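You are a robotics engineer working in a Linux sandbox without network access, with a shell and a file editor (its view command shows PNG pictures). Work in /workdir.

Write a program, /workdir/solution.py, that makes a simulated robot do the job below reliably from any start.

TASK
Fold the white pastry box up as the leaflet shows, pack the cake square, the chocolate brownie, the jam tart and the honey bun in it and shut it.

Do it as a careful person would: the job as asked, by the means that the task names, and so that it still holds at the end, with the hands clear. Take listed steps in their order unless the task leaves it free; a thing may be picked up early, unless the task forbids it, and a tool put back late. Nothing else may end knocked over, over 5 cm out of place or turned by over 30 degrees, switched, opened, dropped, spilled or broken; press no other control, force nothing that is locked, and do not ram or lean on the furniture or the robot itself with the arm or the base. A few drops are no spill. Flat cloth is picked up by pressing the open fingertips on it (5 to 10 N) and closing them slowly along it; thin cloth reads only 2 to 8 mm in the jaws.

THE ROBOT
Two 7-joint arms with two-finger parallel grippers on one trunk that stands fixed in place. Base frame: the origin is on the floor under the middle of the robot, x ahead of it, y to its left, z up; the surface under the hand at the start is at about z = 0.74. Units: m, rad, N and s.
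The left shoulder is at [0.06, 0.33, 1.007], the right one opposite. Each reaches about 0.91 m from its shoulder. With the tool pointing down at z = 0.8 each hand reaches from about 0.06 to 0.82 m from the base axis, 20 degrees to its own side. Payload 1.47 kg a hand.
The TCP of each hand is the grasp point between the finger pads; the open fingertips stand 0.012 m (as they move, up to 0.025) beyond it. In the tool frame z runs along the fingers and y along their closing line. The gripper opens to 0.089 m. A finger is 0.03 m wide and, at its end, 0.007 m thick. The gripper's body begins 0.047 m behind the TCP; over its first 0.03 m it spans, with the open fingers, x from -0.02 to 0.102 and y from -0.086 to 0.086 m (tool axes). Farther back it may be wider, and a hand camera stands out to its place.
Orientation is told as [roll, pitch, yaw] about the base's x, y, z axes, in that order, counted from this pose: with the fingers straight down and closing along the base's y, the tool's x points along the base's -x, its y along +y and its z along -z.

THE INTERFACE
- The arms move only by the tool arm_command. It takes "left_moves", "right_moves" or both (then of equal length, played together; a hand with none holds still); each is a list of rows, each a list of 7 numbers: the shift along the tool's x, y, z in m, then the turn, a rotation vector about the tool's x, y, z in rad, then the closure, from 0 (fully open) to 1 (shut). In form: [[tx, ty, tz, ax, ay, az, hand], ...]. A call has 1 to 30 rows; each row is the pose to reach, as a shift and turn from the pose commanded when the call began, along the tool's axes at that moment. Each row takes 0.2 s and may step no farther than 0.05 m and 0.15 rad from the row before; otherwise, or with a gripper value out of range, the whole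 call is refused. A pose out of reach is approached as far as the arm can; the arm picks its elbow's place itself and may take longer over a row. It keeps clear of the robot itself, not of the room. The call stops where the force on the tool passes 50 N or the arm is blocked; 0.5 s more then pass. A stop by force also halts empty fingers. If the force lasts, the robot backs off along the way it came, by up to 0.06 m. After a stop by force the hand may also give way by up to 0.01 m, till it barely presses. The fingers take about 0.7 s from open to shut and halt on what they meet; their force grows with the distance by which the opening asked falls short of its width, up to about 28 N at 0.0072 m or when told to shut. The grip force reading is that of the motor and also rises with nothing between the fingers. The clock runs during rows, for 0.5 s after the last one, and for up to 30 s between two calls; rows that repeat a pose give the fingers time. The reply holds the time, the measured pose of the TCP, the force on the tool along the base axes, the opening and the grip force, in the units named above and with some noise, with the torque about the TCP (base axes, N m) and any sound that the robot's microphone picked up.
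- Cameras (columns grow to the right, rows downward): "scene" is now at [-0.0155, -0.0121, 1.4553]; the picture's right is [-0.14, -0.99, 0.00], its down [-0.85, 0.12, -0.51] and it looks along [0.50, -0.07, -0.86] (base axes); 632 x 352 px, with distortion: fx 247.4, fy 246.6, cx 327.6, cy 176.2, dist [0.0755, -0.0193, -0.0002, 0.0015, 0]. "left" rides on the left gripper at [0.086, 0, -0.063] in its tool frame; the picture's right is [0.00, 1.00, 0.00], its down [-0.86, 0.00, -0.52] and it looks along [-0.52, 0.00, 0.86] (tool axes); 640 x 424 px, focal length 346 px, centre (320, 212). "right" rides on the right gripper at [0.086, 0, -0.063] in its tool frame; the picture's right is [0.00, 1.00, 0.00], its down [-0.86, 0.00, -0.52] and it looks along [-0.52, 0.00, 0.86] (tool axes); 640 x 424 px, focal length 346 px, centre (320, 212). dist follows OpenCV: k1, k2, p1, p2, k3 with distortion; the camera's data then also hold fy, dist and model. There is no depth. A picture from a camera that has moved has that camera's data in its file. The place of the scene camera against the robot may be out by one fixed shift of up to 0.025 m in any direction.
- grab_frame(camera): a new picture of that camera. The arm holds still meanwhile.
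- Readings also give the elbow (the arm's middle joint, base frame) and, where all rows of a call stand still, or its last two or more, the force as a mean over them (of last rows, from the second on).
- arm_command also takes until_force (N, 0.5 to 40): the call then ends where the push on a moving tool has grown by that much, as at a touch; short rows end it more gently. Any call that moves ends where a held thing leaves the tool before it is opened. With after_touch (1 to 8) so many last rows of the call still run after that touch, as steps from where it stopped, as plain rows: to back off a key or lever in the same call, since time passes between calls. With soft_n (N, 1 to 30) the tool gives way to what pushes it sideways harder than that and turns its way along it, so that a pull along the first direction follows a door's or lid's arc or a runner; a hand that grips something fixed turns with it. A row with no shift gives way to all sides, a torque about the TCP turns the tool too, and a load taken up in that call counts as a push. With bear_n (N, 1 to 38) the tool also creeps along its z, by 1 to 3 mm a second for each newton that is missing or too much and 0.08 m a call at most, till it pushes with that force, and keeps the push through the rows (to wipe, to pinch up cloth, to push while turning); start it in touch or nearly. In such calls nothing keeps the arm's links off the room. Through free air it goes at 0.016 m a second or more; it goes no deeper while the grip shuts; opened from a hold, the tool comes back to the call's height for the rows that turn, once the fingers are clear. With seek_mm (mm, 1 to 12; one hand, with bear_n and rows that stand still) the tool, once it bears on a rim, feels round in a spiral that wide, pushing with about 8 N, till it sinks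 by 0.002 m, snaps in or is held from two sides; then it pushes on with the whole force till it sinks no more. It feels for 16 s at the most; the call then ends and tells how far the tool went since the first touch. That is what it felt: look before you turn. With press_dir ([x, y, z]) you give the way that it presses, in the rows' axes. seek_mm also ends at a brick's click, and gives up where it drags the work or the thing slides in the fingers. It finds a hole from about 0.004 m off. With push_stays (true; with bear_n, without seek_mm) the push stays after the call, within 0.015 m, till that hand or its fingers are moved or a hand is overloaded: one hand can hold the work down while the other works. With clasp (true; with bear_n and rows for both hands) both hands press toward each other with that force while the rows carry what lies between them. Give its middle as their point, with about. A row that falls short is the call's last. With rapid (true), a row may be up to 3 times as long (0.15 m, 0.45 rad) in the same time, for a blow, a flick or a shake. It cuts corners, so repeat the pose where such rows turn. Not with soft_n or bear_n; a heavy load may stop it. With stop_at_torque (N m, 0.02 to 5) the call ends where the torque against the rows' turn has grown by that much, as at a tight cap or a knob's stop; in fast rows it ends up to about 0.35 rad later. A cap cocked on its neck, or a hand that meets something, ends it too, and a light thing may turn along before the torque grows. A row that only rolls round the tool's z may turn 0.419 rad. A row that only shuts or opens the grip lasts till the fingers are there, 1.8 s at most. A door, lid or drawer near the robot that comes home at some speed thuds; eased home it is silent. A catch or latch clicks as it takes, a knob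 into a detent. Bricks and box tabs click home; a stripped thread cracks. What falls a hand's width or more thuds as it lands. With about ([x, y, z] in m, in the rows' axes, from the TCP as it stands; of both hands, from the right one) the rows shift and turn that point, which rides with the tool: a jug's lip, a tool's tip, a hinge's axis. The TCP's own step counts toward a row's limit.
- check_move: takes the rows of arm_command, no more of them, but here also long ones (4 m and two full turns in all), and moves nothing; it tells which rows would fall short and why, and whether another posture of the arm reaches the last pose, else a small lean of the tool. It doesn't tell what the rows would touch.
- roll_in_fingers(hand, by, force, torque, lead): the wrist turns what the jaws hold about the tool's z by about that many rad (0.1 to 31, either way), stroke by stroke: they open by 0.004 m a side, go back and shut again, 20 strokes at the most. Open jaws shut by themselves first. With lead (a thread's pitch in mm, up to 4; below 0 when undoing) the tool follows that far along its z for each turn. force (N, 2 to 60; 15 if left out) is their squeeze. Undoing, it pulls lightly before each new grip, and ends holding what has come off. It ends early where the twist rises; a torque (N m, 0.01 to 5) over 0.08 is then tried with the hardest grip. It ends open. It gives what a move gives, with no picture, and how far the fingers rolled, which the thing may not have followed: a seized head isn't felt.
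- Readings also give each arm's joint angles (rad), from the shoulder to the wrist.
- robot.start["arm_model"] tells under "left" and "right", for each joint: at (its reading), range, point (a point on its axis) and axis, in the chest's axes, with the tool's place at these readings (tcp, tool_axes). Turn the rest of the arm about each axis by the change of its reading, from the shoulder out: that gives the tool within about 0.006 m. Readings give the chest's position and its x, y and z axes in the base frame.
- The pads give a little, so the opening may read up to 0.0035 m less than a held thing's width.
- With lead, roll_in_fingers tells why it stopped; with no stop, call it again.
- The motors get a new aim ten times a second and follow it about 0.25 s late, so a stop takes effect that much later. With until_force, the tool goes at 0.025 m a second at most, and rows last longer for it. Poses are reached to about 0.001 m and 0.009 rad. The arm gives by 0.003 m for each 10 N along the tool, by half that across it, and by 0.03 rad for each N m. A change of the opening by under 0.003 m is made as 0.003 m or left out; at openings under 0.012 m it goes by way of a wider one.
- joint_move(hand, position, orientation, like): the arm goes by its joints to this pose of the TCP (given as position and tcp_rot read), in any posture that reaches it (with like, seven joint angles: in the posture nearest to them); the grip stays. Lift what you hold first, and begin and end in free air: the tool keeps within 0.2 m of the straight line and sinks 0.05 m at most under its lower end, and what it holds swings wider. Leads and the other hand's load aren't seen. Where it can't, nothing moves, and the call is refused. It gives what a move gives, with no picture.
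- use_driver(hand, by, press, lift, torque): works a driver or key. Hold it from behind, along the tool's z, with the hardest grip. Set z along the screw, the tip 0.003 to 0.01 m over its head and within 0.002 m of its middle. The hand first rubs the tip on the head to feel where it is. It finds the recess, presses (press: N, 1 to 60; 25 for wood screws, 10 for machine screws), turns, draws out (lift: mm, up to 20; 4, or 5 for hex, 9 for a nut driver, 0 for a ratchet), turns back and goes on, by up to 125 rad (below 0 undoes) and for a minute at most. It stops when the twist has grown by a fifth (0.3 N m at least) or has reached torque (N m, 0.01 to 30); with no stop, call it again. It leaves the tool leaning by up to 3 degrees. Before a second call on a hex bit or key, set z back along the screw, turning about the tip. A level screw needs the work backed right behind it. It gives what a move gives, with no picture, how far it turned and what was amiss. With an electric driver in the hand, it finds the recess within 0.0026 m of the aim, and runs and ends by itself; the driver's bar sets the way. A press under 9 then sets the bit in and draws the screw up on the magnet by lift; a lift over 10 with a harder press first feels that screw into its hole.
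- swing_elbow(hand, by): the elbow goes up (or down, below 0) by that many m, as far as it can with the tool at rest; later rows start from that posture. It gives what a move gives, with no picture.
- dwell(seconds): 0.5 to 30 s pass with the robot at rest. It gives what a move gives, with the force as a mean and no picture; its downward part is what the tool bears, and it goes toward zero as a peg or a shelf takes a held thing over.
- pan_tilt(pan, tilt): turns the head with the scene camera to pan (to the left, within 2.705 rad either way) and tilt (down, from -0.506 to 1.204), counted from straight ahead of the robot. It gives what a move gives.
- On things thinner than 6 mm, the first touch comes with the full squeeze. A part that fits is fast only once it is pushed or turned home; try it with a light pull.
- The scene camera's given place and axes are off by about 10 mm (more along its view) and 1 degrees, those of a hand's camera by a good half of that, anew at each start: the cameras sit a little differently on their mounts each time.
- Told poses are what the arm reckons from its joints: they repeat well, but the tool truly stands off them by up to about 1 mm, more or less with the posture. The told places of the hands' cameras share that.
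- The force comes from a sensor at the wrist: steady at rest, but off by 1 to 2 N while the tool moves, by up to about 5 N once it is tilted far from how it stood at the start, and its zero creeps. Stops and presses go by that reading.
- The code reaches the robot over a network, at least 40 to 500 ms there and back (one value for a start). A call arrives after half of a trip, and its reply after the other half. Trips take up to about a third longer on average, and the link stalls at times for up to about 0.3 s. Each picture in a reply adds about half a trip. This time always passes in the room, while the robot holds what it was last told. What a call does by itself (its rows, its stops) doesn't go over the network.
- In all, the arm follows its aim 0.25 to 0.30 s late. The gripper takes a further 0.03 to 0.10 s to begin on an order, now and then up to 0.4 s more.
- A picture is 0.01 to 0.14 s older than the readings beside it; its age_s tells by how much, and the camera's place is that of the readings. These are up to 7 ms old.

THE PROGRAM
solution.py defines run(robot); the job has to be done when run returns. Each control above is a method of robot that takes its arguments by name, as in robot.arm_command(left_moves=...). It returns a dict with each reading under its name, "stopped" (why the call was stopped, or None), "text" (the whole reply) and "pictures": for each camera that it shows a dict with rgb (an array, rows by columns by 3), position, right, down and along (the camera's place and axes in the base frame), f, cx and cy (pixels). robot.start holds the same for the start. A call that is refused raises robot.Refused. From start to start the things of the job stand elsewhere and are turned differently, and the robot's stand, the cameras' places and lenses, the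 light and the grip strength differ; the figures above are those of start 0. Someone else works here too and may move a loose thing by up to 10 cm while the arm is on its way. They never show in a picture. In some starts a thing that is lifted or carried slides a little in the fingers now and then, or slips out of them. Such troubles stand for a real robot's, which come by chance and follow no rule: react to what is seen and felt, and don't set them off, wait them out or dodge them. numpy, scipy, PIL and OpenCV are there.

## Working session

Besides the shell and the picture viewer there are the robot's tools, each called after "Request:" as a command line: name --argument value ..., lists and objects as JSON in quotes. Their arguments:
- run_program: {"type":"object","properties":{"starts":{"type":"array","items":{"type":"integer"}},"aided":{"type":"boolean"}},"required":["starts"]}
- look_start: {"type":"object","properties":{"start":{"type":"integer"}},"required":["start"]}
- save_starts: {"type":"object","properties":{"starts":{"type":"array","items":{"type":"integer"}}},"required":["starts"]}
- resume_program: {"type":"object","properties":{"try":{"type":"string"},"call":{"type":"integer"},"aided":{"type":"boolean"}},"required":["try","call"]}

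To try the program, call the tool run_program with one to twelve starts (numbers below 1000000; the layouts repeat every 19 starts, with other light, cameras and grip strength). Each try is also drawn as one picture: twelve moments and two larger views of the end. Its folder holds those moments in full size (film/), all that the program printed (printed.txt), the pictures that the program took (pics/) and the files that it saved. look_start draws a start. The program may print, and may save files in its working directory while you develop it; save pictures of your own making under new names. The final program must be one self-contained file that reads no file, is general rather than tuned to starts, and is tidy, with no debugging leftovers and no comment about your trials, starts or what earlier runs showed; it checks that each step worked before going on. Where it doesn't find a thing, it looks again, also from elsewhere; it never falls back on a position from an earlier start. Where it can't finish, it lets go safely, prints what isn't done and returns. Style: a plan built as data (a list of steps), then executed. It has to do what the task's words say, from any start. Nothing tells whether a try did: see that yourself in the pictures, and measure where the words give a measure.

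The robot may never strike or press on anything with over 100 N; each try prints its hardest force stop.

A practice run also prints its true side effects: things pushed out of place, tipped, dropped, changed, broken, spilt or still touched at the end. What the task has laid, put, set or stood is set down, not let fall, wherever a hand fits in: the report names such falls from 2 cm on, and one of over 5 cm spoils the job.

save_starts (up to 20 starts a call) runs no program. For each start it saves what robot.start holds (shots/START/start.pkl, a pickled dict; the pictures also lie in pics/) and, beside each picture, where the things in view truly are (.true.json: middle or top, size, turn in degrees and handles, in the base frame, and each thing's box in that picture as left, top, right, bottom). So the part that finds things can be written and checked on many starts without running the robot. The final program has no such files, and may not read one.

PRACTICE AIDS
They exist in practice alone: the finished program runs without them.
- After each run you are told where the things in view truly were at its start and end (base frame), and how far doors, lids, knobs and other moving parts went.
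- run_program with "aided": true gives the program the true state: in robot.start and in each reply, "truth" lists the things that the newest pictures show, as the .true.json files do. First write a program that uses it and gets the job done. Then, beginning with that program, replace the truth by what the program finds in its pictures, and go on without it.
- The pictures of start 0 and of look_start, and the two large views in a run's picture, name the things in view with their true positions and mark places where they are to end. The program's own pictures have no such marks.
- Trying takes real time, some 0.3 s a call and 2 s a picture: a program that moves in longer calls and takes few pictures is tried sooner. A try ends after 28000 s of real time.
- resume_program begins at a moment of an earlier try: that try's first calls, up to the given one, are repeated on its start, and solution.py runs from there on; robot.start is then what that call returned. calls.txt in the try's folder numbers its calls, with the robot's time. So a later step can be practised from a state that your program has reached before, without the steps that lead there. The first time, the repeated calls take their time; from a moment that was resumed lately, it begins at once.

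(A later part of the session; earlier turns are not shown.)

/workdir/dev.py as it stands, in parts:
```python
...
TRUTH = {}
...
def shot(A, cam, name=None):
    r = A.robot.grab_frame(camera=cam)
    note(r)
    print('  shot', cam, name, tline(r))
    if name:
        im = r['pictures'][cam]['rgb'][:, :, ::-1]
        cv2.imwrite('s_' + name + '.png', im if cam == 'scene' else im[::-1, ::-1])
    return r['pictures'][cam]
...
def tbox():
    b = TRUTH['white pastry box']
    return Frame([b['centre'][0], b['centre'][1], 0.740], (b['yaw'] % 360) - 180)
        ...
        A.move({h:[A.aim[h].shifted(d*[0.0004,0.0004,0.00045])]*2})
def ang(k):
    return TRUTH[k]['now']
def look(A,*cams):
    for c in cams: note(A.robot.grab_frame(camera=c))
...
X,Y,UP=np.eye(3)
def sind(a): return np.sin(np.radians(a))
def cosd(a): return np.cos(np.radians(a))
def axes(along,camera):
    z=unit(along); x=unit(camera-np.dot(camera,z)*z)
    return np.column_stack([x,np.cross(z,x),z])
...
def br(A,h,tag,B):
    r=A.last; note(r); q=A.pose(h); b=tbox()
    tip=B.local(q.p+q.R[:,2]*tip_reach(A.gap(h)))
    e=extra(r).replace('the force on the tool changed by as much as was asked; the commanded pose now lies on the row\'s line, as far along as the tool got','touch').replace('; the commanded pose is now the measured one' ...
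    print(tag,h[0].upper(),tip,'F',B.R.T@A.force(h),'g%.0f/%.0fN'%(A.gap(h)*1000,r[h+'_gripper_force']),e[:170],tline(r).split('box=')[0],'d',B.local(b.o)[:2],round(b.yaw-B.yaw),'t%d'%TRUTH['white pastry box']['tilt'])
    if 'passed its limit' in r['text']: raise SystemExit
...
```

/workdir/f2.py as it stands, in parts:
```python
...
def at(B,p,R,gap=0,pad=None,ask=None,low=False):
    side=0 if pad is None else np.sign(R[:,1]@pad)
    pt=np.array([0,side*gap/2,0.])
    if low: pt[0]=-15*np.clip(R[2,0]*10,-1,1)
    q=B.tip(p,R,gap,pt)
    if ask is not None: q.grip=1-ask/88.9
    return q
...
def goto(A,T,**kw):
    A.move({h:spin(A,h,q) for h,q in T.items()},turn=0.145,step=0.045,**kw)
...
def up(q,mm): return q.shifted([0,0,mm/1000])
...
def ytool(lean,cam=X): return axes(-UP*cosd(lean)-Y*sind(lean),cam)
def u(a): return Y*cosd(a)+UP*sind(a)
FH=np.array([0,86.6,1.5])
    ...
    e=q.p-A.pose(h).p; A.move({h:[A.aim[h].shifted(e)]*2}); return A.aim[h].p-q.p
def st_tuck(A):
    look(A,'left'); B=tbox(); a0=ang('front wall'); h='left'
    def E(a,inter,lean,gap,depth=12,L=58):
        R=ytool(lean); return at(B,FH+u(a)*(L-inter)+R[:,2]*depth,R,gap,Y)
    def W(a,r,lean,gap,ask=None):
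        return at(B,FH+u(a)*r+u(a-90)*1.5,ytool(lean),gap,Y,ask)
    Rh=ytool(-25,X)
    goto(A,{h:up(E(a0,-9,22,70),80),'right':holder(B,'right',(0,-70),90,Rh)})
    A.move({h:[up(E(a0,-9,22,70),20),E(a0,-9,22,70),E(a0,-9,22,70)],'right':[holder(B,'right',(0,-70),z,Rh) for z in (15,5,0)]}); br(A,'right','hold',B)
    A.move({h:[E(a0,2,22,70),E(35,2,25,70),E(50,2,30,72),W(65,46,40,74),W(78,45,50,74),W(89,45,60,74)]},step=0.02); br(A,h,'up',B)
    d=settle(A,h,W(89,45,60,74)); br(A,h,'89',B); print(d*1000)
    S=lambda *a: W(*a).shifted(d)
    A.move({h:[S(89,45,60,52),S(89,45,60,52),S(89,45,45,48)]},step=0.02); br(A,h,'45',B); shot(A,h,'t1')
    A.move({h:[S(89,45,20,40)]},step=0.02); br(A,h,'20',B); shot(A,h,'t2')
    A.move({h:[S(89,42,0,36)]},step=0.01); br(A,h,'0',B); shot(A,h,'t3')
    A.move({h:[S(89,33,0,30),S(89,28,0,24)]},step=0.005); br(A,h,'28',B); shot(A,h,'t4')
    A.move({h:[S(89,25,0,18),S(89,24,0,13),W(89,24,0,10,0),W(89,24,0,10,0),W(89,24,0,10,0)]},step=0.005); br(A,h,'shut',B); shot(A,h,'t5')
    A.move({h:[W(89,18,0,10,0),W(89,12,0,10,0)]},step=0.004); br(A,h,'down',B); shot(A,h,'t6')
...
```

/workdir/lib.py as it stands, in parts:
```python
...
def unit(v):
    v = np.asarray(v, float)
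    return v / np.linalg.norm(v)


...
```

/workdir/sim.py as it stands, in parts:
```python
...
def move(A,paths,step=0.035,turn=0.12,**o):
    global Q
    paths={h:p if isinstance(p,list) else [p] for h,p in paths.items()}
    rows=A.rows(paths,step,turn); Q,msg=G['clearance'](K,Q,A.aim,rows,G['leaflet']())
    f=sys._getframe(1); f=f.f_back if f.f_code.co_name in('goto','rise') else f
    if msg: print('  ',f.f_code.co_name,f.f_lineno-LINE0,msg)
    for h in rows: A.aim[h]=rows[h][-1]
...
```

Request:
resume_program --try "030_start17" --call 48 --aided true

```text
start 17: the program ran to its end; ended at 136 s after 17 calls; force stops 0; side effects: bake box is still touched; bake box inner is still touched; picture: runs/033_start17/film.png
truly, at the start (base frame, m): white pastry box middle [0.383, -0.165, 0.741], turned -176.0 degrees; cake square middle [0.535, 0.1, 0.752], turned 143.0 degrees; white pastry box inside top [0.383, -0.167, 0.743], turned -176.0 degrees; chocolate brownie middle [0.423, 0.258, 0.751], turned 101.0 degrees; jam tart middle [0.279, 0.058, 0.75], turned 169.0 degrees; honey bun middle [0.369, 0.143, 0.752], turned 29.0 degrees; box leaflet middle [0.647, -0.187, 0.873], turned -85.0 degrees; white pastry box back wall middle [0.39, -0.276, 0.741], turned to -0.0 degrees (shut 90.0, open 0.0); white pastry box left back ear middle [0.496, -0.269, 0.741], turned to 0.0 degrees (shut 90.0, open 0.0); white pastry box left side middle [0.489, -0.158, 0.741], turned to 0.0 degrees (shut 90.0, open 0.0); white pastry box right back ear middle [0.285, -0.282, 0.741], turned to 0.0 degrees (shut 90.0, open 0.0); white pastry box lid middle [0.397, -0.382, 0.741], turned to 0.0 degrees (shut 90.0, open 0.0); white pastry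 box left lid wing middle [0.493, -0.379, 0.741], turned to 0.0 degrees (shut 90.0, open 0.0); white pastry box right side middle [0.277, -0.172, 0.741], turned to 0.0 degrees (shut 90.0, open 0.0); white pastry box front wall middle [0.376, -0.054, 0.741], turned to -0.0 degrees (shut 90.0, open 0.0); white pastry box left front ear middle [0.482, -0.046, 0.741], turned to -0.0 degrees (shut 90.0, open 0.0)
truly, at the end (base frame, m): white pastry box middle [0.315, -0.173, 0.741], turned -180.0 degrees; white pastry box inside top [0.315, -0.175, 0.743], turned -180.0 degrees; chocolate brownie middle [0.423, 0.258, 0.751], turned 101.0 degrees; jam tart middle [0.279, 0.058, 0.75], turned 169.0 degrees; honey bun middle [0.369, 0.143, 0.752], turned 29.0 degrees; white pastry box wall top middle [0.315, -0.086, 0.794], turned to 8.6 degrees (shut 90.0, open 0.0); white pastry box front wall middle [0.315, -0.086, 0.766], turned to 88.2 degrees (shut 90.0, open 0.0); white pastry box inner wall middle [0.315, -0.11, 0.8], turned to 76.5 degrees (shut 90.0, open 0.0); white pastry box back wall middle [0.315, -0.285, 0.743], turned to 3.9 degrees (shut 90.0, open 0.0); white pastry box left front ear middle [0.374, -0.093, 0.772], turned to 96.4 degrees (shut 90.0, open 0.0); white pastry box left back ear middle [0.377, -0.263, 0.772], turned to 76.5 degrees (shut 90.0, open 0.0); white pastry box right front ear middle [0.255, -0.097, 0.773], turned to 103.2 degrees (shut 90.0, open 0.0); white pastry box right back ear middle [0.253, -0.266, 0.772], turned to 70.2 degrees (shut 90.0, open 0.0); white pastry box left side middle [0.403, -0.173, 0.765], turned to 76.3 degrees (shut 90.0, open 0.0); white pastry box right side middle [0.227, -0.173, 0.765], turned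 to 74.8 degrees (shut 90.0, open 0.0); white pastry box lid middle [0.316, -0.39, 0.748], turned to -1.7 degrees (shut 90.0, open 0.0)
truly, parts that move: white pastry box back wall turns from 90 (shut) to 0 (open) degrees: -0 at the start, -0 to 4 on the way, 3.9 at the end; white pastry box left back ear turns from 90 (shut) to 0 (open) degrees: 0 at the start, 0 to 76.5 on the way, 76.5 at the end; white pastry box left side turns from 90 (shut) to 0 (open) degrees: 0 at the start, 0 to 77.3 on the way, 76.3 at the end; white pastry box right back ear turns from 90 (shut) to 0 (open) degrees: 0 at the start, 0 to 70.2 on the way, 70.2 at the end; white pastry box lid turns from 90 (shut) to 0 (open) degrees: 0 at the start, -1.7 to 0 on the way, -1.7 at the end; white pastry box left lid wing turns from 90 (shut) to 0 (open) degrees: 0 at the start, 0 to 1.4 on the way, 1.4 at the end; white pastry box right side turns from 90 (shut) to 0 (open) degrees: 0 at the start, 0 to 74.9 on the way, 74.8 at the end; white pastry box front wall turns from 90 (shut) to 0 (open) degrees: -0 at the start, -0 to 92.7 on the way, 88.2 at the end
```

```bash
cd /workdir && cut -c1-240 runs/033_start17/log.txt; ./mont 33 3 0.7
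```

```text
== st_tuck after call 48
hold R [  0.2 -70.1   3.5] F [-4.6  1.9 17.8] g0/19N  Ls=76 Rs=69 Lfe=83 Rfe=72 Lbe=76 Rbe=70 fw=23 wt=1 iw=58 bw=4  d [ 0. -1.] 0 t0
up L [ 0.4 70.6 78.6] F [ 1.   2.5 -0.8] g74/1N  Ls=75 Rs=68 Lfe=88 Rfe=90 Lbe=76 Rbe=70 fw=85 wt=1 iw=57 bw=4  d [ 1. -2.] 0 t0
89 L [ 0.5 70.5 78.5] F [ 1.3  2.5 -0.7] g74/2N  Ls=75 Rs=68 Lfe=88 Rfe=90 Lbe=76 Rbe=70 fw=85 wt=1 iw=57 bw=4  d [ 1. -2.] 0 t0
[-0.4 -0.2 -0.1]
45 L [-0.6 71.  63.7] F [-0.8  1.8  0. ] g48/1N  Ls=75 Rs=69 Lfe=88 Rfe=92 Lbe=76 Rbe=70 fw=86 wt=1 iw=59 bw=4  d [ 1. -2.] 0 t0
  shot left t1 Ls=75 Rs=69 Lfe=88 Rfe=92 Lbe=76 Rbe=70 fw=86 wt=1 iw=59 bw=4 box=[0.315, -0.173, 0.741] -180.0 tilt 0
20 L [ 0.8 64.7 61.1] F [-0.3 -0.9  8.5] g40/2N  Ls=76 Rs=72 Lfe=96 Rfe=104 Lbe=76 Rbe=70 fw=92 wt=3 iw=71 bw=4  d [ 1. -2.] 0 t0
  shot left t2 Ls=76 Rs=72 Lfe=96 Rfe=104 Lbe=76 Rbe=70 fw=92 wt=3 iw=71 bw=4 box=[0.315, -0.173, 0.741] 180.0 tilt 0
0 L [ 1.6 56.9 61.4] F [-2.2 -6.7 21.6] g39/6N  Ls=76 Rs=73 Lfe=96 Rfe=106 Lbe=76 Rbe=70 fw=92 wt=4 iw=75 bw=4  d [ 1. -2.] 0 t0
  shot left t3 Ls=77 Rs=74 Lfe=96 Rfe=106 Lbe=76 Rbe=70 fw=92 wt=4 iw=75 bw=4 box=[0.315, -0.173, 0.741] -180.0 tilt 0
28 L [ 1.8 73.6 46.8] F [-3.9  9.3 25.2] g46/13N  Ls=77 Rs=75 Lfe=101 Rfe=110 Lbe=76 Rbe=70 fw=93 wt=17 iw=64 bw=4  d [ 1. -2.] 0 t0
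  shot left t4 Ls=77 Rs=75 Lfe=101 Rfe=110 Lbe=76 Rbe=70 fw=93 wt=16 iw=64 bw=4 box=[0.315, -0.173, 0.741] -180.0 tilt 0
shut L [ 2.  79.9 37.4] F [-0.8  0.6 10.1] g62/7N  Ls=76 Rs=75 Lfe=96 Rfe=103 Lbe=76 Rbe=70 fw=88 wt=9 iw=76 bw=4  d [ 1. -2.] 0 t0
  shot left t5 Ls=76 Rs=75 Lfe=96 Rfe=103 Lbe=76 Rbe=70 fw=88 wt=9 iw=76 bw=4 box=[0.315, -0.173, 0.741] -180.0 tilt 0
down L [ 2.1 79.8 26. ] F [0.  0.2 8.1] g70/2N  Ls=76 Rs=75 Lfe=97 Rfe=104 Lbe=76 Rbe=70 fw=88 wt=9 iw=76 bw=4  d [ 1. -2.] 0 t0
  shot left t6 Ls=76 Rs=75 Lfe=96 Rfe=103 Lbe=76 Rbe=70 fw=88 wt=9 iw=76 bw=4 box=[0.315, -0.173, 0.741] -180.0 tilt 0
== end 65
```

View /workdir/v/a.png

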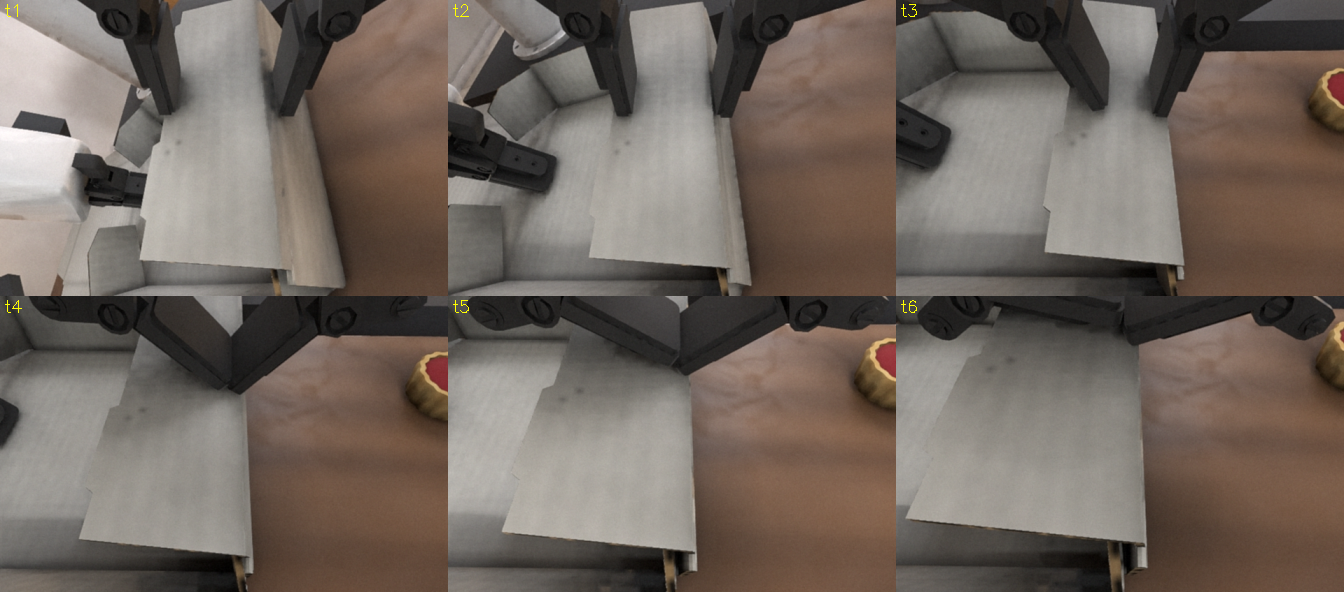

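```bash
cd /workdir
cat geom.py sim.py; cat rect.py; ls v | head -50
```

```text
class Kin:
    def __init__(s,h,st):
        m=st['arm_model'][h]; s.q0=np.array(m['at']); s.rng=np.array(m['range']); c=np.array([0,0,1.007])
        s.pt=np.array(m['point'])+c; s.ax=np.array([unit(a) for a in m['axis']]); s.tcp=np.array(m['tcp'])+c; s.R0=np.array(m['tool_axes']).T
    def fk(s,q):
        R=np.eye(3); t=np.zeros(3); P=[];X=[]
        for i in range(7):
            p=R@s.pt[i]+t; a=R@s.ax[i]; P.append(p); X.append(a)
            r=cv2.Rodrigues(a*(q[i]-s.q0[i]))[0]; R=r@R; t=r@(t-p)+p
        return R@s.tcp+t,R@s.R0,np.array(P),np.array(X)
    def ik(s,pose,q,n=25,margin=0.03):
        q=np.array(q,float)
        for i in range(n):
            p,R,P,X=s.fk(q); e=np.r_[pose.p-p,0.3*cv2.Rodrigues(pose.R@R.T)[0].ravel()]
            if np.linalg.norm(e)<5e-4: break
            J=np.vstack([np.cross(X,p-P).T,0.3*X.T]); free=np.ones(7,bool)
            for k in range(3):
                Jf=J*free; dq=Jf.T@np.linalg.solve(Jf@Jf.T+1e-4*np.eye(6),e)
                bad=((q+dq<s.rng[:,0]+margin)|(q+dq>s.rng[:,1]-margin))&free
                if not bad.any(): break
                free&=~bad
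            dq*=min(1,0.3/max(np.abs(dq).max(),1e-9)); q=np.clip(q+dq,s.rng[:,0]+margin,s.rng[:,1]-margin)
        return q,np.linalg.norm(e)
def hand_balls(q):
    g=(1-q.grip)*88.9
    b=[(0,s*y,z,r) for s in(-1,1) for y,z,r in((g/2+4,2,13),(g/2+12,-22,17),(g*0.4+33,-55,20),(g*0.22+32,-80,22),(22,-90,30),(14,-120,38))]
    b+=[(0,0,-150,42),(0,0,-195,45),(0,0,-247,52),(88,0,-72,29),(60,0,-112,25),(-48,0,-125,22)]
    b=np.array(b,float)/1000
    return q.p+b[:,:3]@q.R.T,b[:,3]
def arm_balls(K,q):
    p,R,P,Xa=K.fk(q); s,e,w=P[1],P[3],P[5]
    c=[s-[0,0,z] for z in(0.2,0.1)]+[s,s+Xa[1]*0.04,s-Xa[1]*0.04]+[s+(e-s)*t for t in(.3,.55,.8,1)]+[e+(w-e)*t for t in(.2,.4,.6,.8,1)]
    return np.array(c),np.array([.065,.06,.065,.06,.06,.052,.052,.055,.065,.06,.05,.045,.048,.052])
def apart(a,b):
    return 1000*(np.linalg.norm(a[0][:,None]-b[0][None],axis=2)-a[1][:,None]-b[1][None]).min()
def leaf_gap(b,leaf):
    o,n=leaf; nn=np.array([n[0]*cosd(20),n[1]*cosd(20),-sind(20)]); u=np.array([n[0]*sind(20),n[1]*sind(20),cosd(20)])
    d=b[0]-o; over=np.maximum(0,d@u-0.282); side=np.maximum(0,np.abs(d@np.array([-n[1],n[0],0]))-0.21)
    dist=-(d@nn); out=np.hypot(over,side)
    return 1000*(np.where(out>0,np.hypot(dist,out),dist)-b[1]).min()
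def clearance(K,q,aim,rows,leaf):
    n=len(next(iter(rows.values()))); w={}; q=dict(q)
    def keep(k,v,i):
        if v<w.get(k,(1e9,))[0]: w[k]=(v,i)
    arm={h:arm_balls(K[h],q[h]) for h in HANDS}
    for i in range(n):
        P={h:rows[h][i] if h in rows else aim[h] for h in HANDS}; H={h:hand_balls(P[h]) for h in HANDS}
        for h in rows:
            q[h],e=K[h].ik(P[h],q[h]); arm[h]=arm_balls(K[h],q[h]); keep('ik'+h[0],20-e*1e4,i)
            keep('tab'+h[0],10+1000*(H[h][0][:,2]-H[h][1]-0.74)[[2,3,4,5,8,9,10,11,15,16]].min(),i)
            if leaf: keep('leaf'+h[0],min(leaf_gap(H[h],leaf),leaf_gap(arm[h],leaf)),i)
        keep('hh',apart(H['left'],H['right']),i)
        keep('Lh-Ra',apart(H['left'],arm['right']),i); keep('Rh-La',apart(H['right'],arm['left']),i); keep('aa',apart(arm['left'],arm['right']),i)
    return q,' '.join(f'{k}={v:.0f}@{i+1}/{n}' for k,(v,i) in w.items() if v<12)
def leaflet():
    l=TRUTH.get('box leaflet')
    if not l: return None
    n=np.array([cosd(l['yaw']+90),sind(l['yaw']+90)]); return np.r_[np.array(l['centre'][:2])-0.0965*n,0.74],n
# dry run: python3 sim.py START [box x y yaw] ; runs solution.py stages against a fake robot and prints clearances
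import sys,pickle,json,glob,builtins,numpy as np
src=open('/workdir/solution.py').read()
G={'__name__':'s'}; exec(src,G); G['print']=builtins.print; G['DRY']=True
s=int(sys.argv[1]); st=pickle.load(open(f'/workdir/shots/{s}/start.pkl','rb'))
T=[x for f in glob.glob(f'/workdir/shots/{s}/pics/*.true.json') for x in json.load(open(f))['things']]
G['note']({'truth':T}); TR=G['TRUTH']
for a in sys.argv[2:]:
    k,v=a.split('=')
    if k=='box':
        x,y,w=map(float,v.split(',')); TR['white pastry box'].update(centre=[x,y,0.741],yaw=w+180)
    else: TR.setdefault({b:a for a,b in G['SHORT'].items()}[k],{})['now']=float(v)
for a in G['SHORT']: TR.setdefault(a,{'now':0.0})
K={h:G['Kin'](h,st) for h in G['HANDS']}
class Fake:
    start=st
    def __getattr__(s,k): return lambda **a: dict(st,pictures={c:{} for c in('scene','left','right')})
Arms=G['Arms']; Q={h:st[h+'_joint angles'] for h in G['HANDS']}
def move(A,paths,step=0.035,turn=0.12,**o):
    global Q
    paths={h:p if isinstance(p,list) else [p] for h,p in paths.items()}
    rows=A.rows(paths,step,turn); Q,msg=G['clearance'](K,Q,A.aim,rows,G['leaflet']())
    f=sys._getframe(1); f=f.f_back if f.f_code.co_name in('goto','rise') else f
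    if msg: print('  ',f.f_code.co_name,f.f_lineno-LINE0,msg)
    for h in rows: A.aim[h]=rows[h][-1]
LINE0=src[:src.index('class Count')].count('\n')
Arms.move=move; Arms.pose0=Arms.pose; Arms.pose=lambda A,h: A.aim[h] if h in A.aim else A.pose0(h)
for k in('br','shot','look'): G[k]=lambda *a,**k:None
G['run'](Fake())
import cv2,numpy as np,json,sys
def load(f):
    p=json.load(open(f[:-4]+'.json')); p['rgb']=cv2.imread(f)[:,:,::-1]; return p
def project(p,P):
    R=np.array([p['right'],p['down'],p['along']]); c=(P-np.array(p['position']))@R.T
    uv,_=cv2.projectPoints(c.reshape(-1,3),np.zeros(3),np.zeros(3),np.array([[p['f'],0,p['cx']],[0,p.get('fy',p['f']),p['cy']],[0,0,1.]]),np.array(p.get('dist',[0]*5),float))
    return uv.reshape(P.shape[:-1]+(2,)).astype(np.float32)
def rect(p,x0,x1,y0,y1,res,z=0.74,grid=0.02):
    xs=np.arange(x1,x0,-res); ys=np.arange(y1,y0,-res)
    X,Y=np.meshgrid(xs,ys,indexing='ij'); uv=project(p,np.stack([X,Y,0*X+z],-1))
    im=cv2.remap(p['rgb'][:,:,::-1].copy(),uv[...,0],uv[...,1],cv2.INTER_CUBIC)
    im=np.clip((im/255.)**0.6*255,0,255).astype(np.uint8)
    for x in np.arange(np.ceil(x0/grid)*grid,x1,grid):
        r=int(round((x1-x)/res)); cv2.line(im,(0,r),(25,r),(0,255,255)); cv2.putText(im,f'{x:.2f}',(26,r+4),0,0.4,(0,255,255))
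    return im
if __name__=='__main__':
    cv2.imwrite('v/a.png',rect(load(sys.argv[1]),*map(float,sys.argv[2:])))
a.png
all0.png
all18.png
all9.png
```

```bash
cd /workdir && python3 - <<'E'
import re
s=open('f2.py').read()
i=s.index('def st_tuck'); j=s.index('STAGES=')
new='''def ear_pt(sx,sy,phi,e,s,r):
    U=X*sx*cosd(phi)+UP*sind(phi); N=-X*sx*sind(phi)+UP*cosd(phi)
    return np.array([sx*81.5,sy*83.2,1.5])+U*r+s*(cosd(e)*sy*Y+sind(e)*N)
def brace(A,B,h='right'):
    f=[ang('left side'),ang('right side')]; e=[ang('left back ear'),ang('right back ear')]
    def Q(t,dz=0):
        a,b=[ear_pt(sx,-1,f[i]+(92-f[i])*t,e[i],53,39.5) for i,sx in enumerate((1,-1))]
        gap=min(88.5,a[0]-b[0]); d=unit((a-b)*[1,0,1])
        return at(B,(a+b)/2+UP*dz,axes(np.cross(Y,d),-Y),gap)
    goto(A,{h:Q(0,50)})
    A.move({h:[Q(0,10),Q(0,10)]}); br(A,h,'over',B); shot(A,h,'b0')
    A.move({h:[Q(0,1),Q(0,-1)]+[Q(t,-1) for t in(.2,.4,.6,.8,1,1,1)]},step=0.005); br(A,h,'braced',B); shot(A,h,'b1')
def st_tuck(A):
    look(A,'left'); B=tbox(); a0=ang('front wall'); h='left'
    def E(a,inter,lean,gap,depth=12,L=58):
        R=ytool(lean); return at(B,FH+u(a)*(L-inter)+R[:,2]*depth,R,gap,Y)
    def W(a,r,lean,gap,ask=None):
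        return at(B,FH+u(a)*r+u(a-90)*1.5,ytool(lean),gap,Y,ask)
    brace(A,B)
    goto(A,{h:up(E(a0,-9,22,70),80)})
    A.move({h:[up(E(a0,-9,22,70),20),E(a0,-9,22,70),E(a0,-9,22,70)]}); br(A,'right','hold',B)
    A.move({h:[E(a0,2,22,70),E(35,2,25,70),E(50,2,30,72),W(65,46,40,74),W(78,45,50,74),W(89,45,60,74)]},step=0.02); br(A,h,'up',B)
    S=W
    A.move({h:[S(89,45,60,52),S(89,45,60,52),S(89,45,45,48)]},step=0.02); br(A,h,'45',B); shot(A,'right','t1')
    A.move({h:[S(89,45,20,40)]},step=0.02); br(A,h,'20',B); shot(A,'right','t2')
    A.move({h:[S(89,42,0,36)]},step=0.01); br(A,h,'0',B); shot(A,'right','t3')
    A.move({h:[S(89,33,0,30),S(89,28,0,24)]},step=0.005); br(A,h,'28',B); shot(A,'right','t4')
    A.move({h:[S(89,25,0,18),S(89,24,0,13),W(89,24,0,10,0),W(89,24,0,10,0),W(89,24,0,10,0)]},step=0.005); br(A,h,'shut',B); shot(A,'right','t5')
    A.move({h:[W(89,18,0,10,0),W(89,12,0,10,0)]},step=0.004); br(A,h,'down',B); shot(A,'right','t6')
'''
open('f2.py','w').write(s[:i]+new+s[j:])
E
AT=48 ./mk pitch tuck f2.py && python3 sim.py 17 box=0.315,-0.17,0 Ls=76 Rs=69 Lbe=76 Rbe=70 fw=23; AT=48 ./mk tuck tuck f2.py
```

```text
== st_pitch after call 48
== st_front after call 48
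== st_tuck after call 48
== end 48
```

Request:
resume_program --try "030_start17" --call 48 --aided true

```text
start 17: the program crashed; ended at 117 s after 1 calls; force stops 0; side effects: none; picture: runs/034_start17/film.png
truly, at the start (base frame, m): white pastry box middle [0.383, -0.165, 0.741], turned -176.0 degrees; cake square middle [0.535, 0.1, 0.752], turned 143.0 degrees; white pastry box inside top [0.383, -0.167, 0.743], turned -176.0 degrees; chocolate brownie middle [0.423, 0.258, 0.751], turned 101.0 degrees; jam tart middle [0.279, 0.058, 0.75], turned 169.0 degrees; honey bun middle [0.369, 0.143, 0.752], turned 29.0 degrees; box leaflet middle [0.647, -0.187, 0.873], turned -85.0 degrees; white pastry box back wall middle [0.39, -0.276, 0.741], turned to -0.0 degrees (shut 90.0, open 0.0); white pastry box left back ear middle [0.496, -0.269, 0.741], turned to 0.0 degrees (shut 90.0, open 0.0); white pastry box left side middle [0.489, -0.158, 0.741], turned to 0.0 degrees (shut 90.0, open 0.0); white pastry box right back ear middle [0.285, -0.282, 0.741], turned to 0.0 degrees (shut 90.0, open 0.0); white pastry box lid middle [0.397, -0.382, 0.741], turned to 0.0 degrees (shut 90.0, open 0.0); white pastry box left lid wing middle [0.493, -0.379, 0.741], turned to 0.0 degrees (shut 90.0, open 0.0); white pastry box right side middle [0.277, -0.172, 0.741], turned to 0.0 degrees (shut 90.0, open 0.0); white pastry box front wall middle [0.376, -0.054, 0.741], turned to -0.0 degrees (shut 90.0, open 0.0); white pastry box left front ear middle [0.482, -0.046, 0.741], turned to -0.0 degrees (shut 90.0, open 0.0)
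truly, at the end (base frame, m): white pastry box middle [0.314, -0.171, 0.741], turned 180.0 degrees; cake square middle [0.535, 0.1, 0.752], turned 143.0 degrees; white pastry box inside top [0.314, -0.173, 0.743], turned 180.0 degrees; chocolate brownie middle [0.423, 0.258, 0.751], turned 101.0 degrees; jam tart middle [0.279, 0.058, 0.75], turned 169.0 degrees; honey bun middle [0.369, 0.143, 0.752], turned 29.0 degrees; white pastry box inner wall middle [0.314, -0.03, 0.787], turned to 58.2 degrees (shut 90.0, open 0.0); white pastry box wall top middle [0.314, -0.036, 0.762], turned to 1.4 degrees (shut 90.0, open 0.0); white pastry box right front ear middle [0.25, -0.079, 0.774], turned to 72.2 degrees (shut 90.0, open 0.0); white pastry box left front ear middle [0.373, -0.085, 0.772], turned to 83.4 degrees (shut 90.0, open 0.0); white pastry box front wall middle [0.314, -0.062, 0.751], turned to 22.8 degrees (shut 90.0, open 0.0); white pastry box left lid wing middle [0.41, -0.392, 0.749], turned to 1.4 degrees (shut 90.0, open 0.0); white pastry box lid flap middle [0.314, -0.49, 0.752], turned to 0.7 degrees (shut 90.0, open 0.0); white pastry box lid middle [0.314, -0.389, 0.748], turned to -1.7 degrees (shut 90.0, open 0.0); white pastry box left side middle [0.402, -0.171, 0.765], turned to 75.9 degrees (shut 90.0, open 0.0); white pastry box right side middle [0.224, -0.171, 0.765], turned to 69.0 degrees (shut 90.0, open 0.0)
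truly, parts that move: white pastry box back wall turns from 90 (shut) to 0 (open) degrees: -0 at the start, -0 to -0 on the way, -0 at the end; white pastry box left back ear turns from 90 (shut) to 0 (open) degrees: 0 at the start, 0 to 76.5 on the way, 76.5 at the end; white pastry box left side turns from 90 (shut) to 0 (open) degrees: 0 at the start, 0 to 75.9 on the way, 75.9 at the end; white pastry box right back ear turns from 90 (shut) to 0 (open) degrees: 0 at the start, 0 to 0 on the way, 0 at the end; white pastry box lid turns from 90 (shut) to 0 (open) degrees: 0 at the start, -1.7 to 0 on the way, -1.7 at the end; white pastry box left lid wing turns from 90 (shut) to 0 (open) degrees: 0 at the start, 0 to 1.4 on the way, 1.4 at the end; white pastry box right side turns from 90 (shut) to 0 (open) degrees: 0 at the start, 0 to 69 on the way, 69 at the end; white pastry box front wall turns from 90 (shut) to 0 (open) degrees: -0 at the start, -0 to 22.8 on the way, 22.8 at the end
Traceback (most recent call last):
  File "solution.py", line 445, in run
    try: s(A)
         ~^^^
  File "solution.py", line 426, in st_tuck
    brace(A,B)
    ~~~~~^^^^^
  File "solution.py", line 412, in brace
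    f=[ang('left side'),ang('right side')]; e=[ang('left back ear'),ang('right back ear')]
                                                                    ~~~^^^^^^^^^^^^^^^^^^
  File "solution.py", line 175, in ang
    return TRUTH[k]['now']
           ~~~~~^^^
KeyError: 'right back ear'
```

```bash
cd /workdir && grep -v shot runs/034_start17/log.txt | cut -c1-240; ./mont 34 3 0.7
```

```text
== st_tuck after call 48Traceback (most recent call last):
  File "/workdir/./mont", line 15, in <module>
    cv2.imwrite('/workdir/v/a.png',np.vstack([np.hstack(ims[i:i+cols]) for i in range(0,len(ims),cols)]))
                                   ~~~~~~~~~^^^^^^^^^^^^^^^^^^^^^^^^^^^^^^^^^^^^^^^^^^^^^^^^^^^^^^^^^^^^
    return _nx.concatenate(arrs, 0, dtype=dtype, casting=casting)
           ~~~~~~~~~~~~~~~^^^^^^^^^^^^^^^^^^^^^^^^^^^^^^^^^^^^^^^
ValueError: need at least one array to concatenate
```

View /workdir/v/a.png

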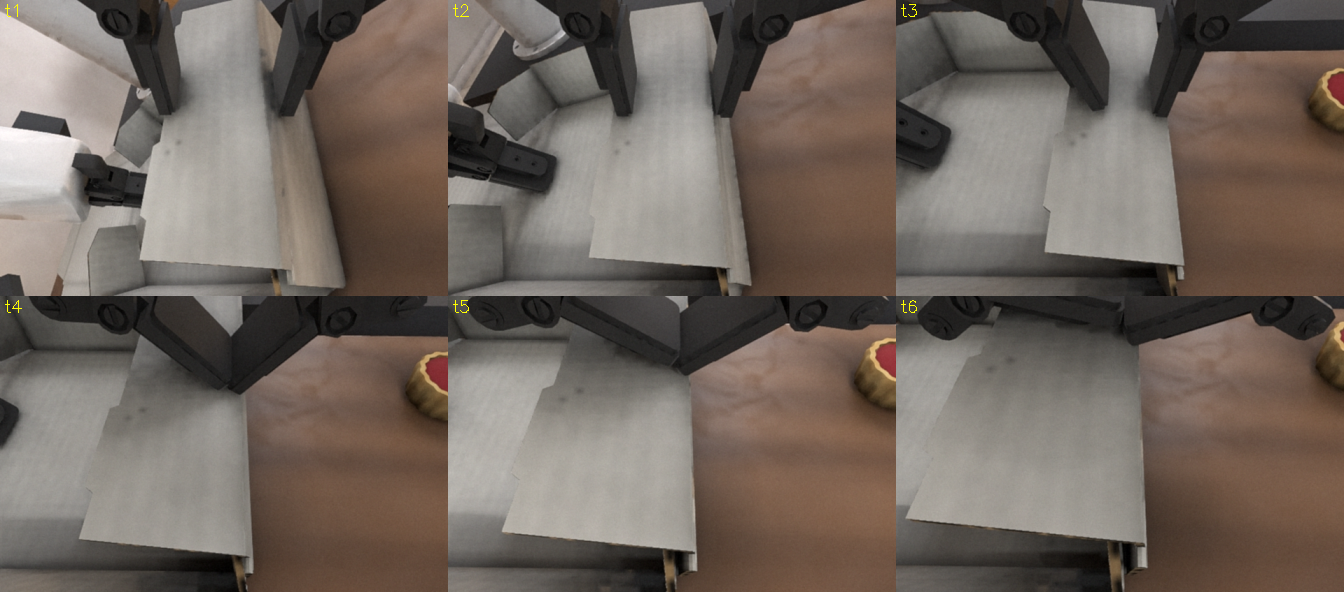

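```bash
cd /workdir && sed -i "/^def st_tuck/{n;s/look(A,'left')/look(A,'scene','right','left')/}" f2.py && AT=48 ./mk tuck tuck f2.py && grep -A1 "def st_tuck" solution.py
```

```text
def st_tuck(A):
    look(A,'scene','right','left'); B=tbox(); a0=ang('front wall'); h='left'
```

Request:
resume_program --try "030_start17" --call 48 --aided true

```text
start 17: the program crashed; ended at 117 s after 3 calls; force stops 0; side effects: none; picture: runs/035_start17/film.png
truly, at the start (base frame, m): white pastry box middle [0.383, -0.165, 0.741], turned -176.0 degrees; cake square middle [0.535, 0.1, 0.752], turned 143.0 degrees; white pastry box inside top [0.383, -0.167, 0.743], turned -176.0 degrees; chocolate brownie middle [0.423, 0.258, 0.751], turned 101.0 degrees; jam tart middle [0.279, 0.058, 0.75], turned 169.0 degrees; honey bun middle [0.369, 0.143, 0.752], turned 29.0 degrees; box leaflet middle [0.647, -0.187, 0.873], turned -85.0 degrees; white pastry box back wall middle [0.39, -0.276, 0.741], turned to -0.0 degrees (shut 90.0, open 0.0); white pastry box left back ear middle [0.496, -0.269, 0.741], turned to 0.0 degrees (shut 90.0, open 0.0); white pastry box left side middle [0.489, -0.158, 0.741], turned to 0.0 degrees (shut 90.0, open 0.0); white pastry box right back ear middle [0.285, -0.282, 0.741], turned to 0.0 degrees (shut 90.0, open 0.0); white pastry box lid middle [0.397, -0.382, 0.741], turned to 0.0 degrees (shut 90.0, open 0.0); white pastry box left lid wing middle [0.493, -0.379, 0.741], turned to 0.0 degrees (shut 90.0, open 0.0); white pastry box right side middle [0.277, -0.172, 0.741], turned to 0.0 degrees (shut 90.0, open 0.0); white pastry box front wall middle [0.376, -0.054, 0.741], turned to -0.0 degrees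 (shut 90.0, open 0.0); white pastry box left front ear middle [0.482, -0.046, 0.741], turned to -0.0 degrees (shut 90.0, open 0.0)
truly, at the end (base frame, m): white pastry box middle [0.314, -0.171, 0.741], turned 180.0 degrees; cake square middle [0.535, 0.1, 0.752], turned 143.0 degrees; white pastry box inside top [0.314, -0.173, 0.743], turned 180.0 degrees; chocolate brownie middle [0.423, 0.258, 0.751], turned 101.0 degrees; jam tart middle [0.279, 0.058, 0.75], turned 169.0 degrees; honey bun middle [0.369, 0.143, 0.752], turned 29.0 degrees; white pastry box inner wall middle [0.314, -0.03, 0.787], turned to 58.2 degrees (shut 90.0, open 0.0); white pastry box wall top middle [0.314, -0.036, 0.762], turned to 1.4 degrees (shut 90.0, open 0.0); white pastry box right front ear middle [0.25, -0.079, 0.774], turned to 72.2 degrees (shut 90.0, open 0.0); white pastry box left front ear middle [0.373, -0.085, 0.772], turned to 83.4 degrees (shut 90.0, open 0.0); white pastry box front wall middle [0.314, -0.062, 0.751], turned to 22.8 degrees (shut 90.0, open 0.0); white pastry box left lid wing middle [0.41, -0.392, 0.749], turned to 1.4 degrees (shut 90.0, open 0.0); white pastry box lid flap middle [0.314, -0.49, 0.752], turned to 0.7 degrees (shut 90.0, open 0.0); white pastry box lid middle [0.314, -0.389, 0.748], turned to -1.7 degrees (shut 90.0, open 0.0); white pastry box left side middle [0.402, -0.171, 0.765], turned to 75.9 degrees (shut 90.0, open 0.0); white pastry box right side middle [0.224, -0.171, 0.765], turned to 69.0 degrees (shut 90.0, open 0.0)
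truly, parts that move: white pastry box back wall turns from 90 (shut) to 0 (open) degrees: -0 at the start, -0 to -0 on the way, -0 at the end; white pastry box left back ear turns from 90 (shut) to 0 (open) degrees: 0 at the start, 0 to 76.5 on the way, 76.5 at the end; white pastry box left side turns from 90 (shut) to 0 (open) degrees: 0 at the start, 0 to 75.9 on the way, 75.9 at the end; white pastry box right back ear turns from 90 (shut) to 0 (open) degrees: 0 at the start, 0 to 0 on the way, 0 at the end; white pastry box lid turns from 90 (shut) to 0 (open) degrees: 0 at the start, -1.7 to 0 on the way, -1.7 at the end; white pastry box left lid wing turns from 90 (shut) to 0 (open) degrees: 0 at the start, 0 to 1.4 on the way, 1.4 at the end; white pastry box right side turns from 90 (shut) to 0 (open) degrees: 0 at the start, 0 to 69 on the way, 69 at the end; white pastry box front wall turns from 90 (shut) to 0 (open) degrees: -0 at the start, -0 to 22.8 on the way, 22.8 at the end
Traceback (most recent call last):
  File "solution.py", line 445, in run
    try: s(A)
         ~^^^
  File "solution.py", line 426, in st_tuck
    brace(A,B)
    ~~~~~^^^^^
  File "solution.py", line 412, in brace
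    f=[ang('left side'),ang('right side')]; e=[ang('left back ear'),ang('right back ear')]
                                                                    ~~~^^^^^^^^^^^^^^^^^^
  File "solution.py", line 175, in ang
    return TRUTH[k]['now']
           ~~~~~^^^
KeyError: 'right back ear'
```

```bash
cd /workdir && grep -v shot runs/035_start17/log.txt | cut -c1-240; ./mont 35 3 0.7
```

```text
== st_tuck after call 48Traceback (most recent call last):
  File "/workdir/./mont", line 15, in <module>
    cv2.imwrite('/workdir/v/a.png',np.vstack([np.hstack(ims[i:i+cols]) for i in range(0,len(ims),cols)]))
                                   ~~~~~~~~~^^^^^^^^^^^^^^^^^^^^^^^^^^^^^^^^^^^^^^^^^^^^^^^^^^^^^^^^^^^^
    return _nx.concatenate(arrs, 0, dtype=dtype, casting=casting)
           ~~~~~~~~~~~~~~~^^^^^^^^^^^^^^^^^^^^^^^^^^^^^^^^^^^^^^^
ValueError: need at least one array to concatenate
```

View /workdir/v/a.png

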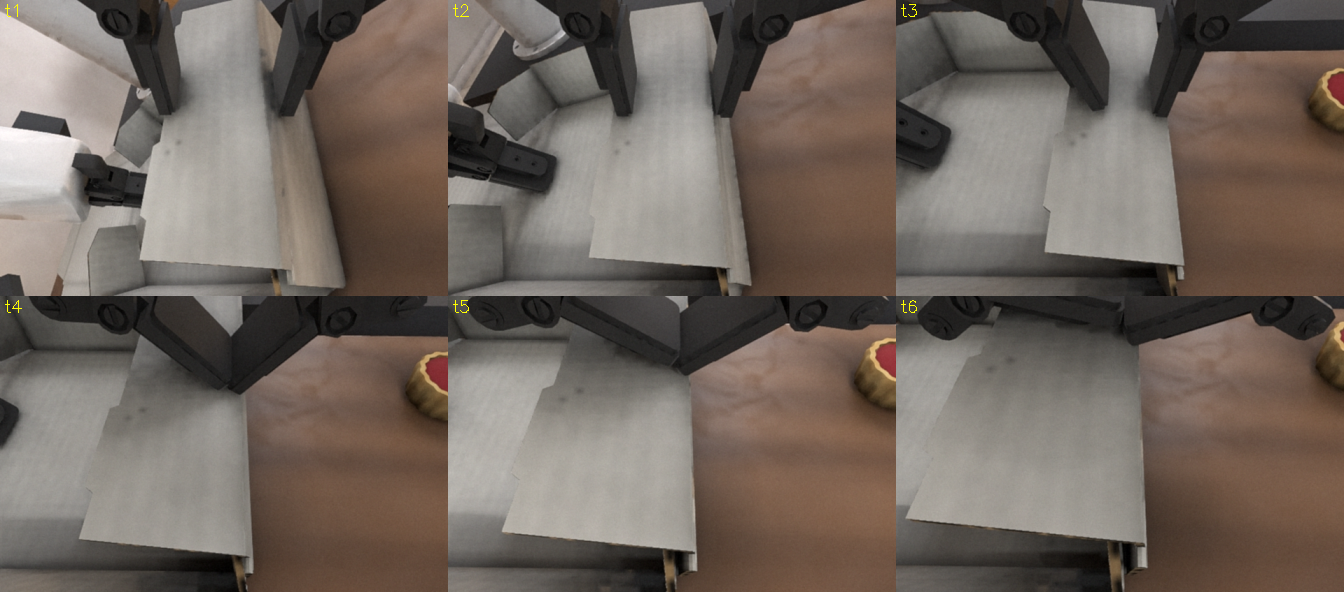

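```bash
cd /workdir && python3 - <<'E'
s=open('dev.py').read()
s=s.replace("def ang(k):\n    return TRUTH[k]['now']","def ang(k,d=None):\n    return TRUTH[k]['now'] if k in TRUTH or d is None else d")
open('dev.py','w').write(s)
s=open('f2.py').read()
s=s.replace("e=[ang('left back ear'),ang('right back ear')]","e=[ang('left back ear',76),ang('right back ear',70)]").replace("look(A,'scene','right','left'); B=tbox(); a0","look(A,'left'); B=tbox(); a0")
open('f2.py','w').write(s)
E
AT=48 ./mk tuck tuck f2.py
cat > lg <<'E'
#!/bin/bash
# lg : newest run's log
d=$(ls -d /workdir/runs/[0-9]* | tail -1); echo $d; grep -v '  shot' $d/log.txt | cut -c1-${W:-230}
E
chmod +x lg
```

```text
(no output)
```

Request:
resume_program --try "030_start17" --call 48 --aided true

```text
start 17: the program ran to its end; ended at 142 s after 21 calls; force stops 0; side effects: bake box right back ear is still touched; bake box left back ear is still touched; picture: runs/036_start17/film.png
truly, at the start (base frame, m): white pastry box middle [0.383, -0.165, 0.741], turned -176.0 degrees; cake square middle [0.535, 0.1, 0.752], turned 143.0 degrees; white pastry box inside top [0.383, -0.167, 0.743], turned -176.0 degrees; chocolate brownie middle [0.423, 0.258, 0.751], turned 101.0 degrees; jam tart middle [0.279, 0.058, 0.75], turned 169.0 degrees; honey bun middle [0.369, 0.143, 0.752], turned 29.0 degrees; box leaflet middle [0.647, -0.187, 0.873], turned -85.0 degrees; white pastry box back wall middle [0.39, -0.276, 0.741], turned to -0.0 degrees (shut 90.0, open 0.0); white pastry box left back ear middle [0.496, -0.269, 0.741], turned to 0.0 degrees (shut 90.0, open 0.0); white pastry box left side middle [0.489, -0.158, 0.741], turned to 0.0 degrees (shut 90.0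, open 0.0); white pastry box right back ear middle [0.285, -0.282, 0.741], turned to 0.0 degrees (shut 90.0, open 0.0); white pastry box lid middle [0.397, -0.382, 0.741], turned to 0.0 degrees (shut 90.0, open 0.0); white pastry box left lid wing middle [0.493, -0.379, 0.741], turned to 0.0 degrees (shut 90.0, open 0.0); white pastry box right side middle [0.277, -0.172, 0.741], turned to 0.0 degrees (shut 90.0, open 0.0); white pastry box front wall middle [0.376, -0.054, 0.741], turned to -0.0 degrees (shut 90.0, open 0.0); white pastry box left front ear middle [0.482, -0.046, 0.741], turned to -0.0 degrees (shut 90.0, open 0.0)
truly, at the end (base frame, m): white pastry box middle [0.314, -0.193, 0.741], turned 180.0 degrees; white pastry box inside top [0.314, -0.195, 0.743], turned 180.0 degrees; chocolate brownie middle [0.423, 0.258, 0.751], turned 101.0 degrees; jam tart middle [0.279, 0.058, 0.75], turned 169.0 degrees; honey bun middle [0.369, 0.143, 0.752], turned 29.0 degrees; white pastry box front wall middle [0.314, -0.082, 0.743], turned to 3.4 degrees (shut 90.0, open 0.0); white pastry box wall top middle [0.314, -0.054, 0.745], turned to -1.4 degrees (shut 90.0, open 0.0); white pastry box right front ear middle [0.261, -0.1, 0.766], turned to 70.9 degrees (shut 90.0, open 0.0); white pastry box left front ear middle [0.366, -0.107, 0.765], turned to 83.4 degrees (shut 90.0, open 0.0); white pastry box inner wall middle [0.314, -0.034, 0.762], turned to 43.4 degrees (shut 90.0, open 0.0); white pastry box left back ear middle [0.367, -0.273, 0.765], turned to 97.1 degrees (shut 90.0, open 0.0); white pastry box right back ear middle [0.26, -0.276, 0.765], turned to 90.3 degrees (shut 90.0, open 0.0); white pastry box back wall middle [0.313, -0.304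, 0.743], turned to 3.4 degrees (shut 90.0, open 0.0); white pastry box left side middle [0.395, -0.193, 0.766], turned to 91.7 degrees (shut 90.0, open 0.0); white pastry box right side middle [0.233, -0.193, 0.766], turned to 91.0 degrees (shut 90.0, open 0.0); white pastry box lid middle [0.313, -0.41, 0.747], turned to -1.6 degrees (shut 90.0, open 0.0)
truly, parts that move: white pastry box back wall turns from 90 (shut) to 0 (open) degrees: -0 at the start, -0 to 5 on the way, 3.4 at the end; white pastry box left back ear turns from 90 (shut) to 0 (open) degrees: 0 at the start, 0 to 97.1 on the way, 97.1 at the end; white pastry box left side turns from 90 (shut) to 0 (open) degrees: 0 at the start, 0 to 91.9 on the way, 91.7 at the end; white pastry box right back ear turns from 90 (shut) to 0 (open) degrees: 0 at the start, 0 to 90.3 on the way, 90.3 at the end; white pastry box lid turns from 90 (shut) to 0 (open) degrees: 0 at the start, -1.7 to 0 on the way, -1.6 at the end; white pastry box left lid wing turns from 90 (shut) to 0 (open) degrees: 0 at the start, 0 to 1.4 on the way, 1.4 at the end; white pastry box right side turns from 90 (shut) to 0 (open) degrees: 0 at the start, 0 to 91.5 on the way, 91 at the end; white pastry box front wall turns from 90 (shut) to 0 (open) degrees: -0 at the start, -0 to 22.8 on the way, 3.4 at the end
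```

```bash
cd /workdir && ./lg; ./mont 36 3 0.7
```

```text
/workdir/runs/036_start17
== st_tuck after call 48
over R [ -4.1 -98.6  64.1] F [0.2 0.1 0.2] g89/0N  Ls=76 Rs=69 Lfe=83 Rfe=72 Lbe=76 Rbe=70 fw=23 wt=1 iw=58 bw=4  d [0. 0.] 0 t0
braced R [ -0.3 -98.7  40. ] F [-0.9 -1.1  6.7] g58/1N  Ls=91 Rs=90 Lfe=83 Rfe=71 Lbe=79 Rbe=73 fw=7 wt=1 iw=58 bw=5  d [ 0. -1.] 0 t4
hold R [  0.  -98.4  39.4] F [ 0.5 -0.3  4.2] g58/0N  Ls=92 Rs=92 Lfe=83 Rfe=71 Lbe=97 Rbe=90 fw=0 wt=-4 iw=25 bw=3  d [  0. -22.] 0 t0
up L [-0.  69.8 78.8] F [ 0.2  0.3 -0.2] g74/0N  Ls=92 Rs=91 Lfe=83 Rfe=71 Lbe=97 Rbe=90 fw=3 wt=-2 iw=43 bw=3  d [  0. -22.] 0 t0
45 L [ 0.4 70.2 63.9] F [-0.1  0.2  0.4] g48/0N  Ls=92 Rs=91 Lfe=83 Rfe=71 Lbe=97 Rbe=90 fw=3 wt=-2 iw=43 bw=3  d [  0. -22.] 0 t0
20 L [ 0.4 68.8 53.2] F [0.2 0.  0.2] g42/0N  Ls=92 Rs=91 Lfe=83 Rfe=71 Lbe=97 Rbe=90 fw=3 wt=-2 iw=43 bw=3  d [  0. -22.] 0 t0
0 L [-0.  70.1 44.3] F [-0.1 -0.2  0.1] g36/0N  Ls=92 Rs=91 Lfe=83 Rfe=71 Lbe=97 Rbe=90 fw=3 wt=-2 iw=43 bw=3  d [  0. -22.] 0 t0
28 L [ 0.7 75.6 29.9] F [0.1 0.  0.3] g24/0N  Ls=92 Rs=91 Lfe=83 Rfe=71 Lbe=97 Rbe=90 fw=3 wt=-2 iw=43 bw=3  d [  0. -22.] 0 t0
shut L [ 0.2 82.6 25.9] F [0.2 0.2 0. ] g0/20N  Ls=92 Rs=91 Lfe=83 Rfe=71 Lbe=97 Rbe=90 fw=3 wt=-2 iw=43 bw=3  d [  0. -22.] 0 t0
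down L [-0.1 82.3 14.4] F [-0.1  0.5  0.2] g0/20N  Ls=92 Rs=91 Lfe=83 Rfe=71 Lbe=97 Rbe=90 fw=3 wt=-1 iw=43 bw=3  d [  0. -22.] 0 t0
== end 69
```

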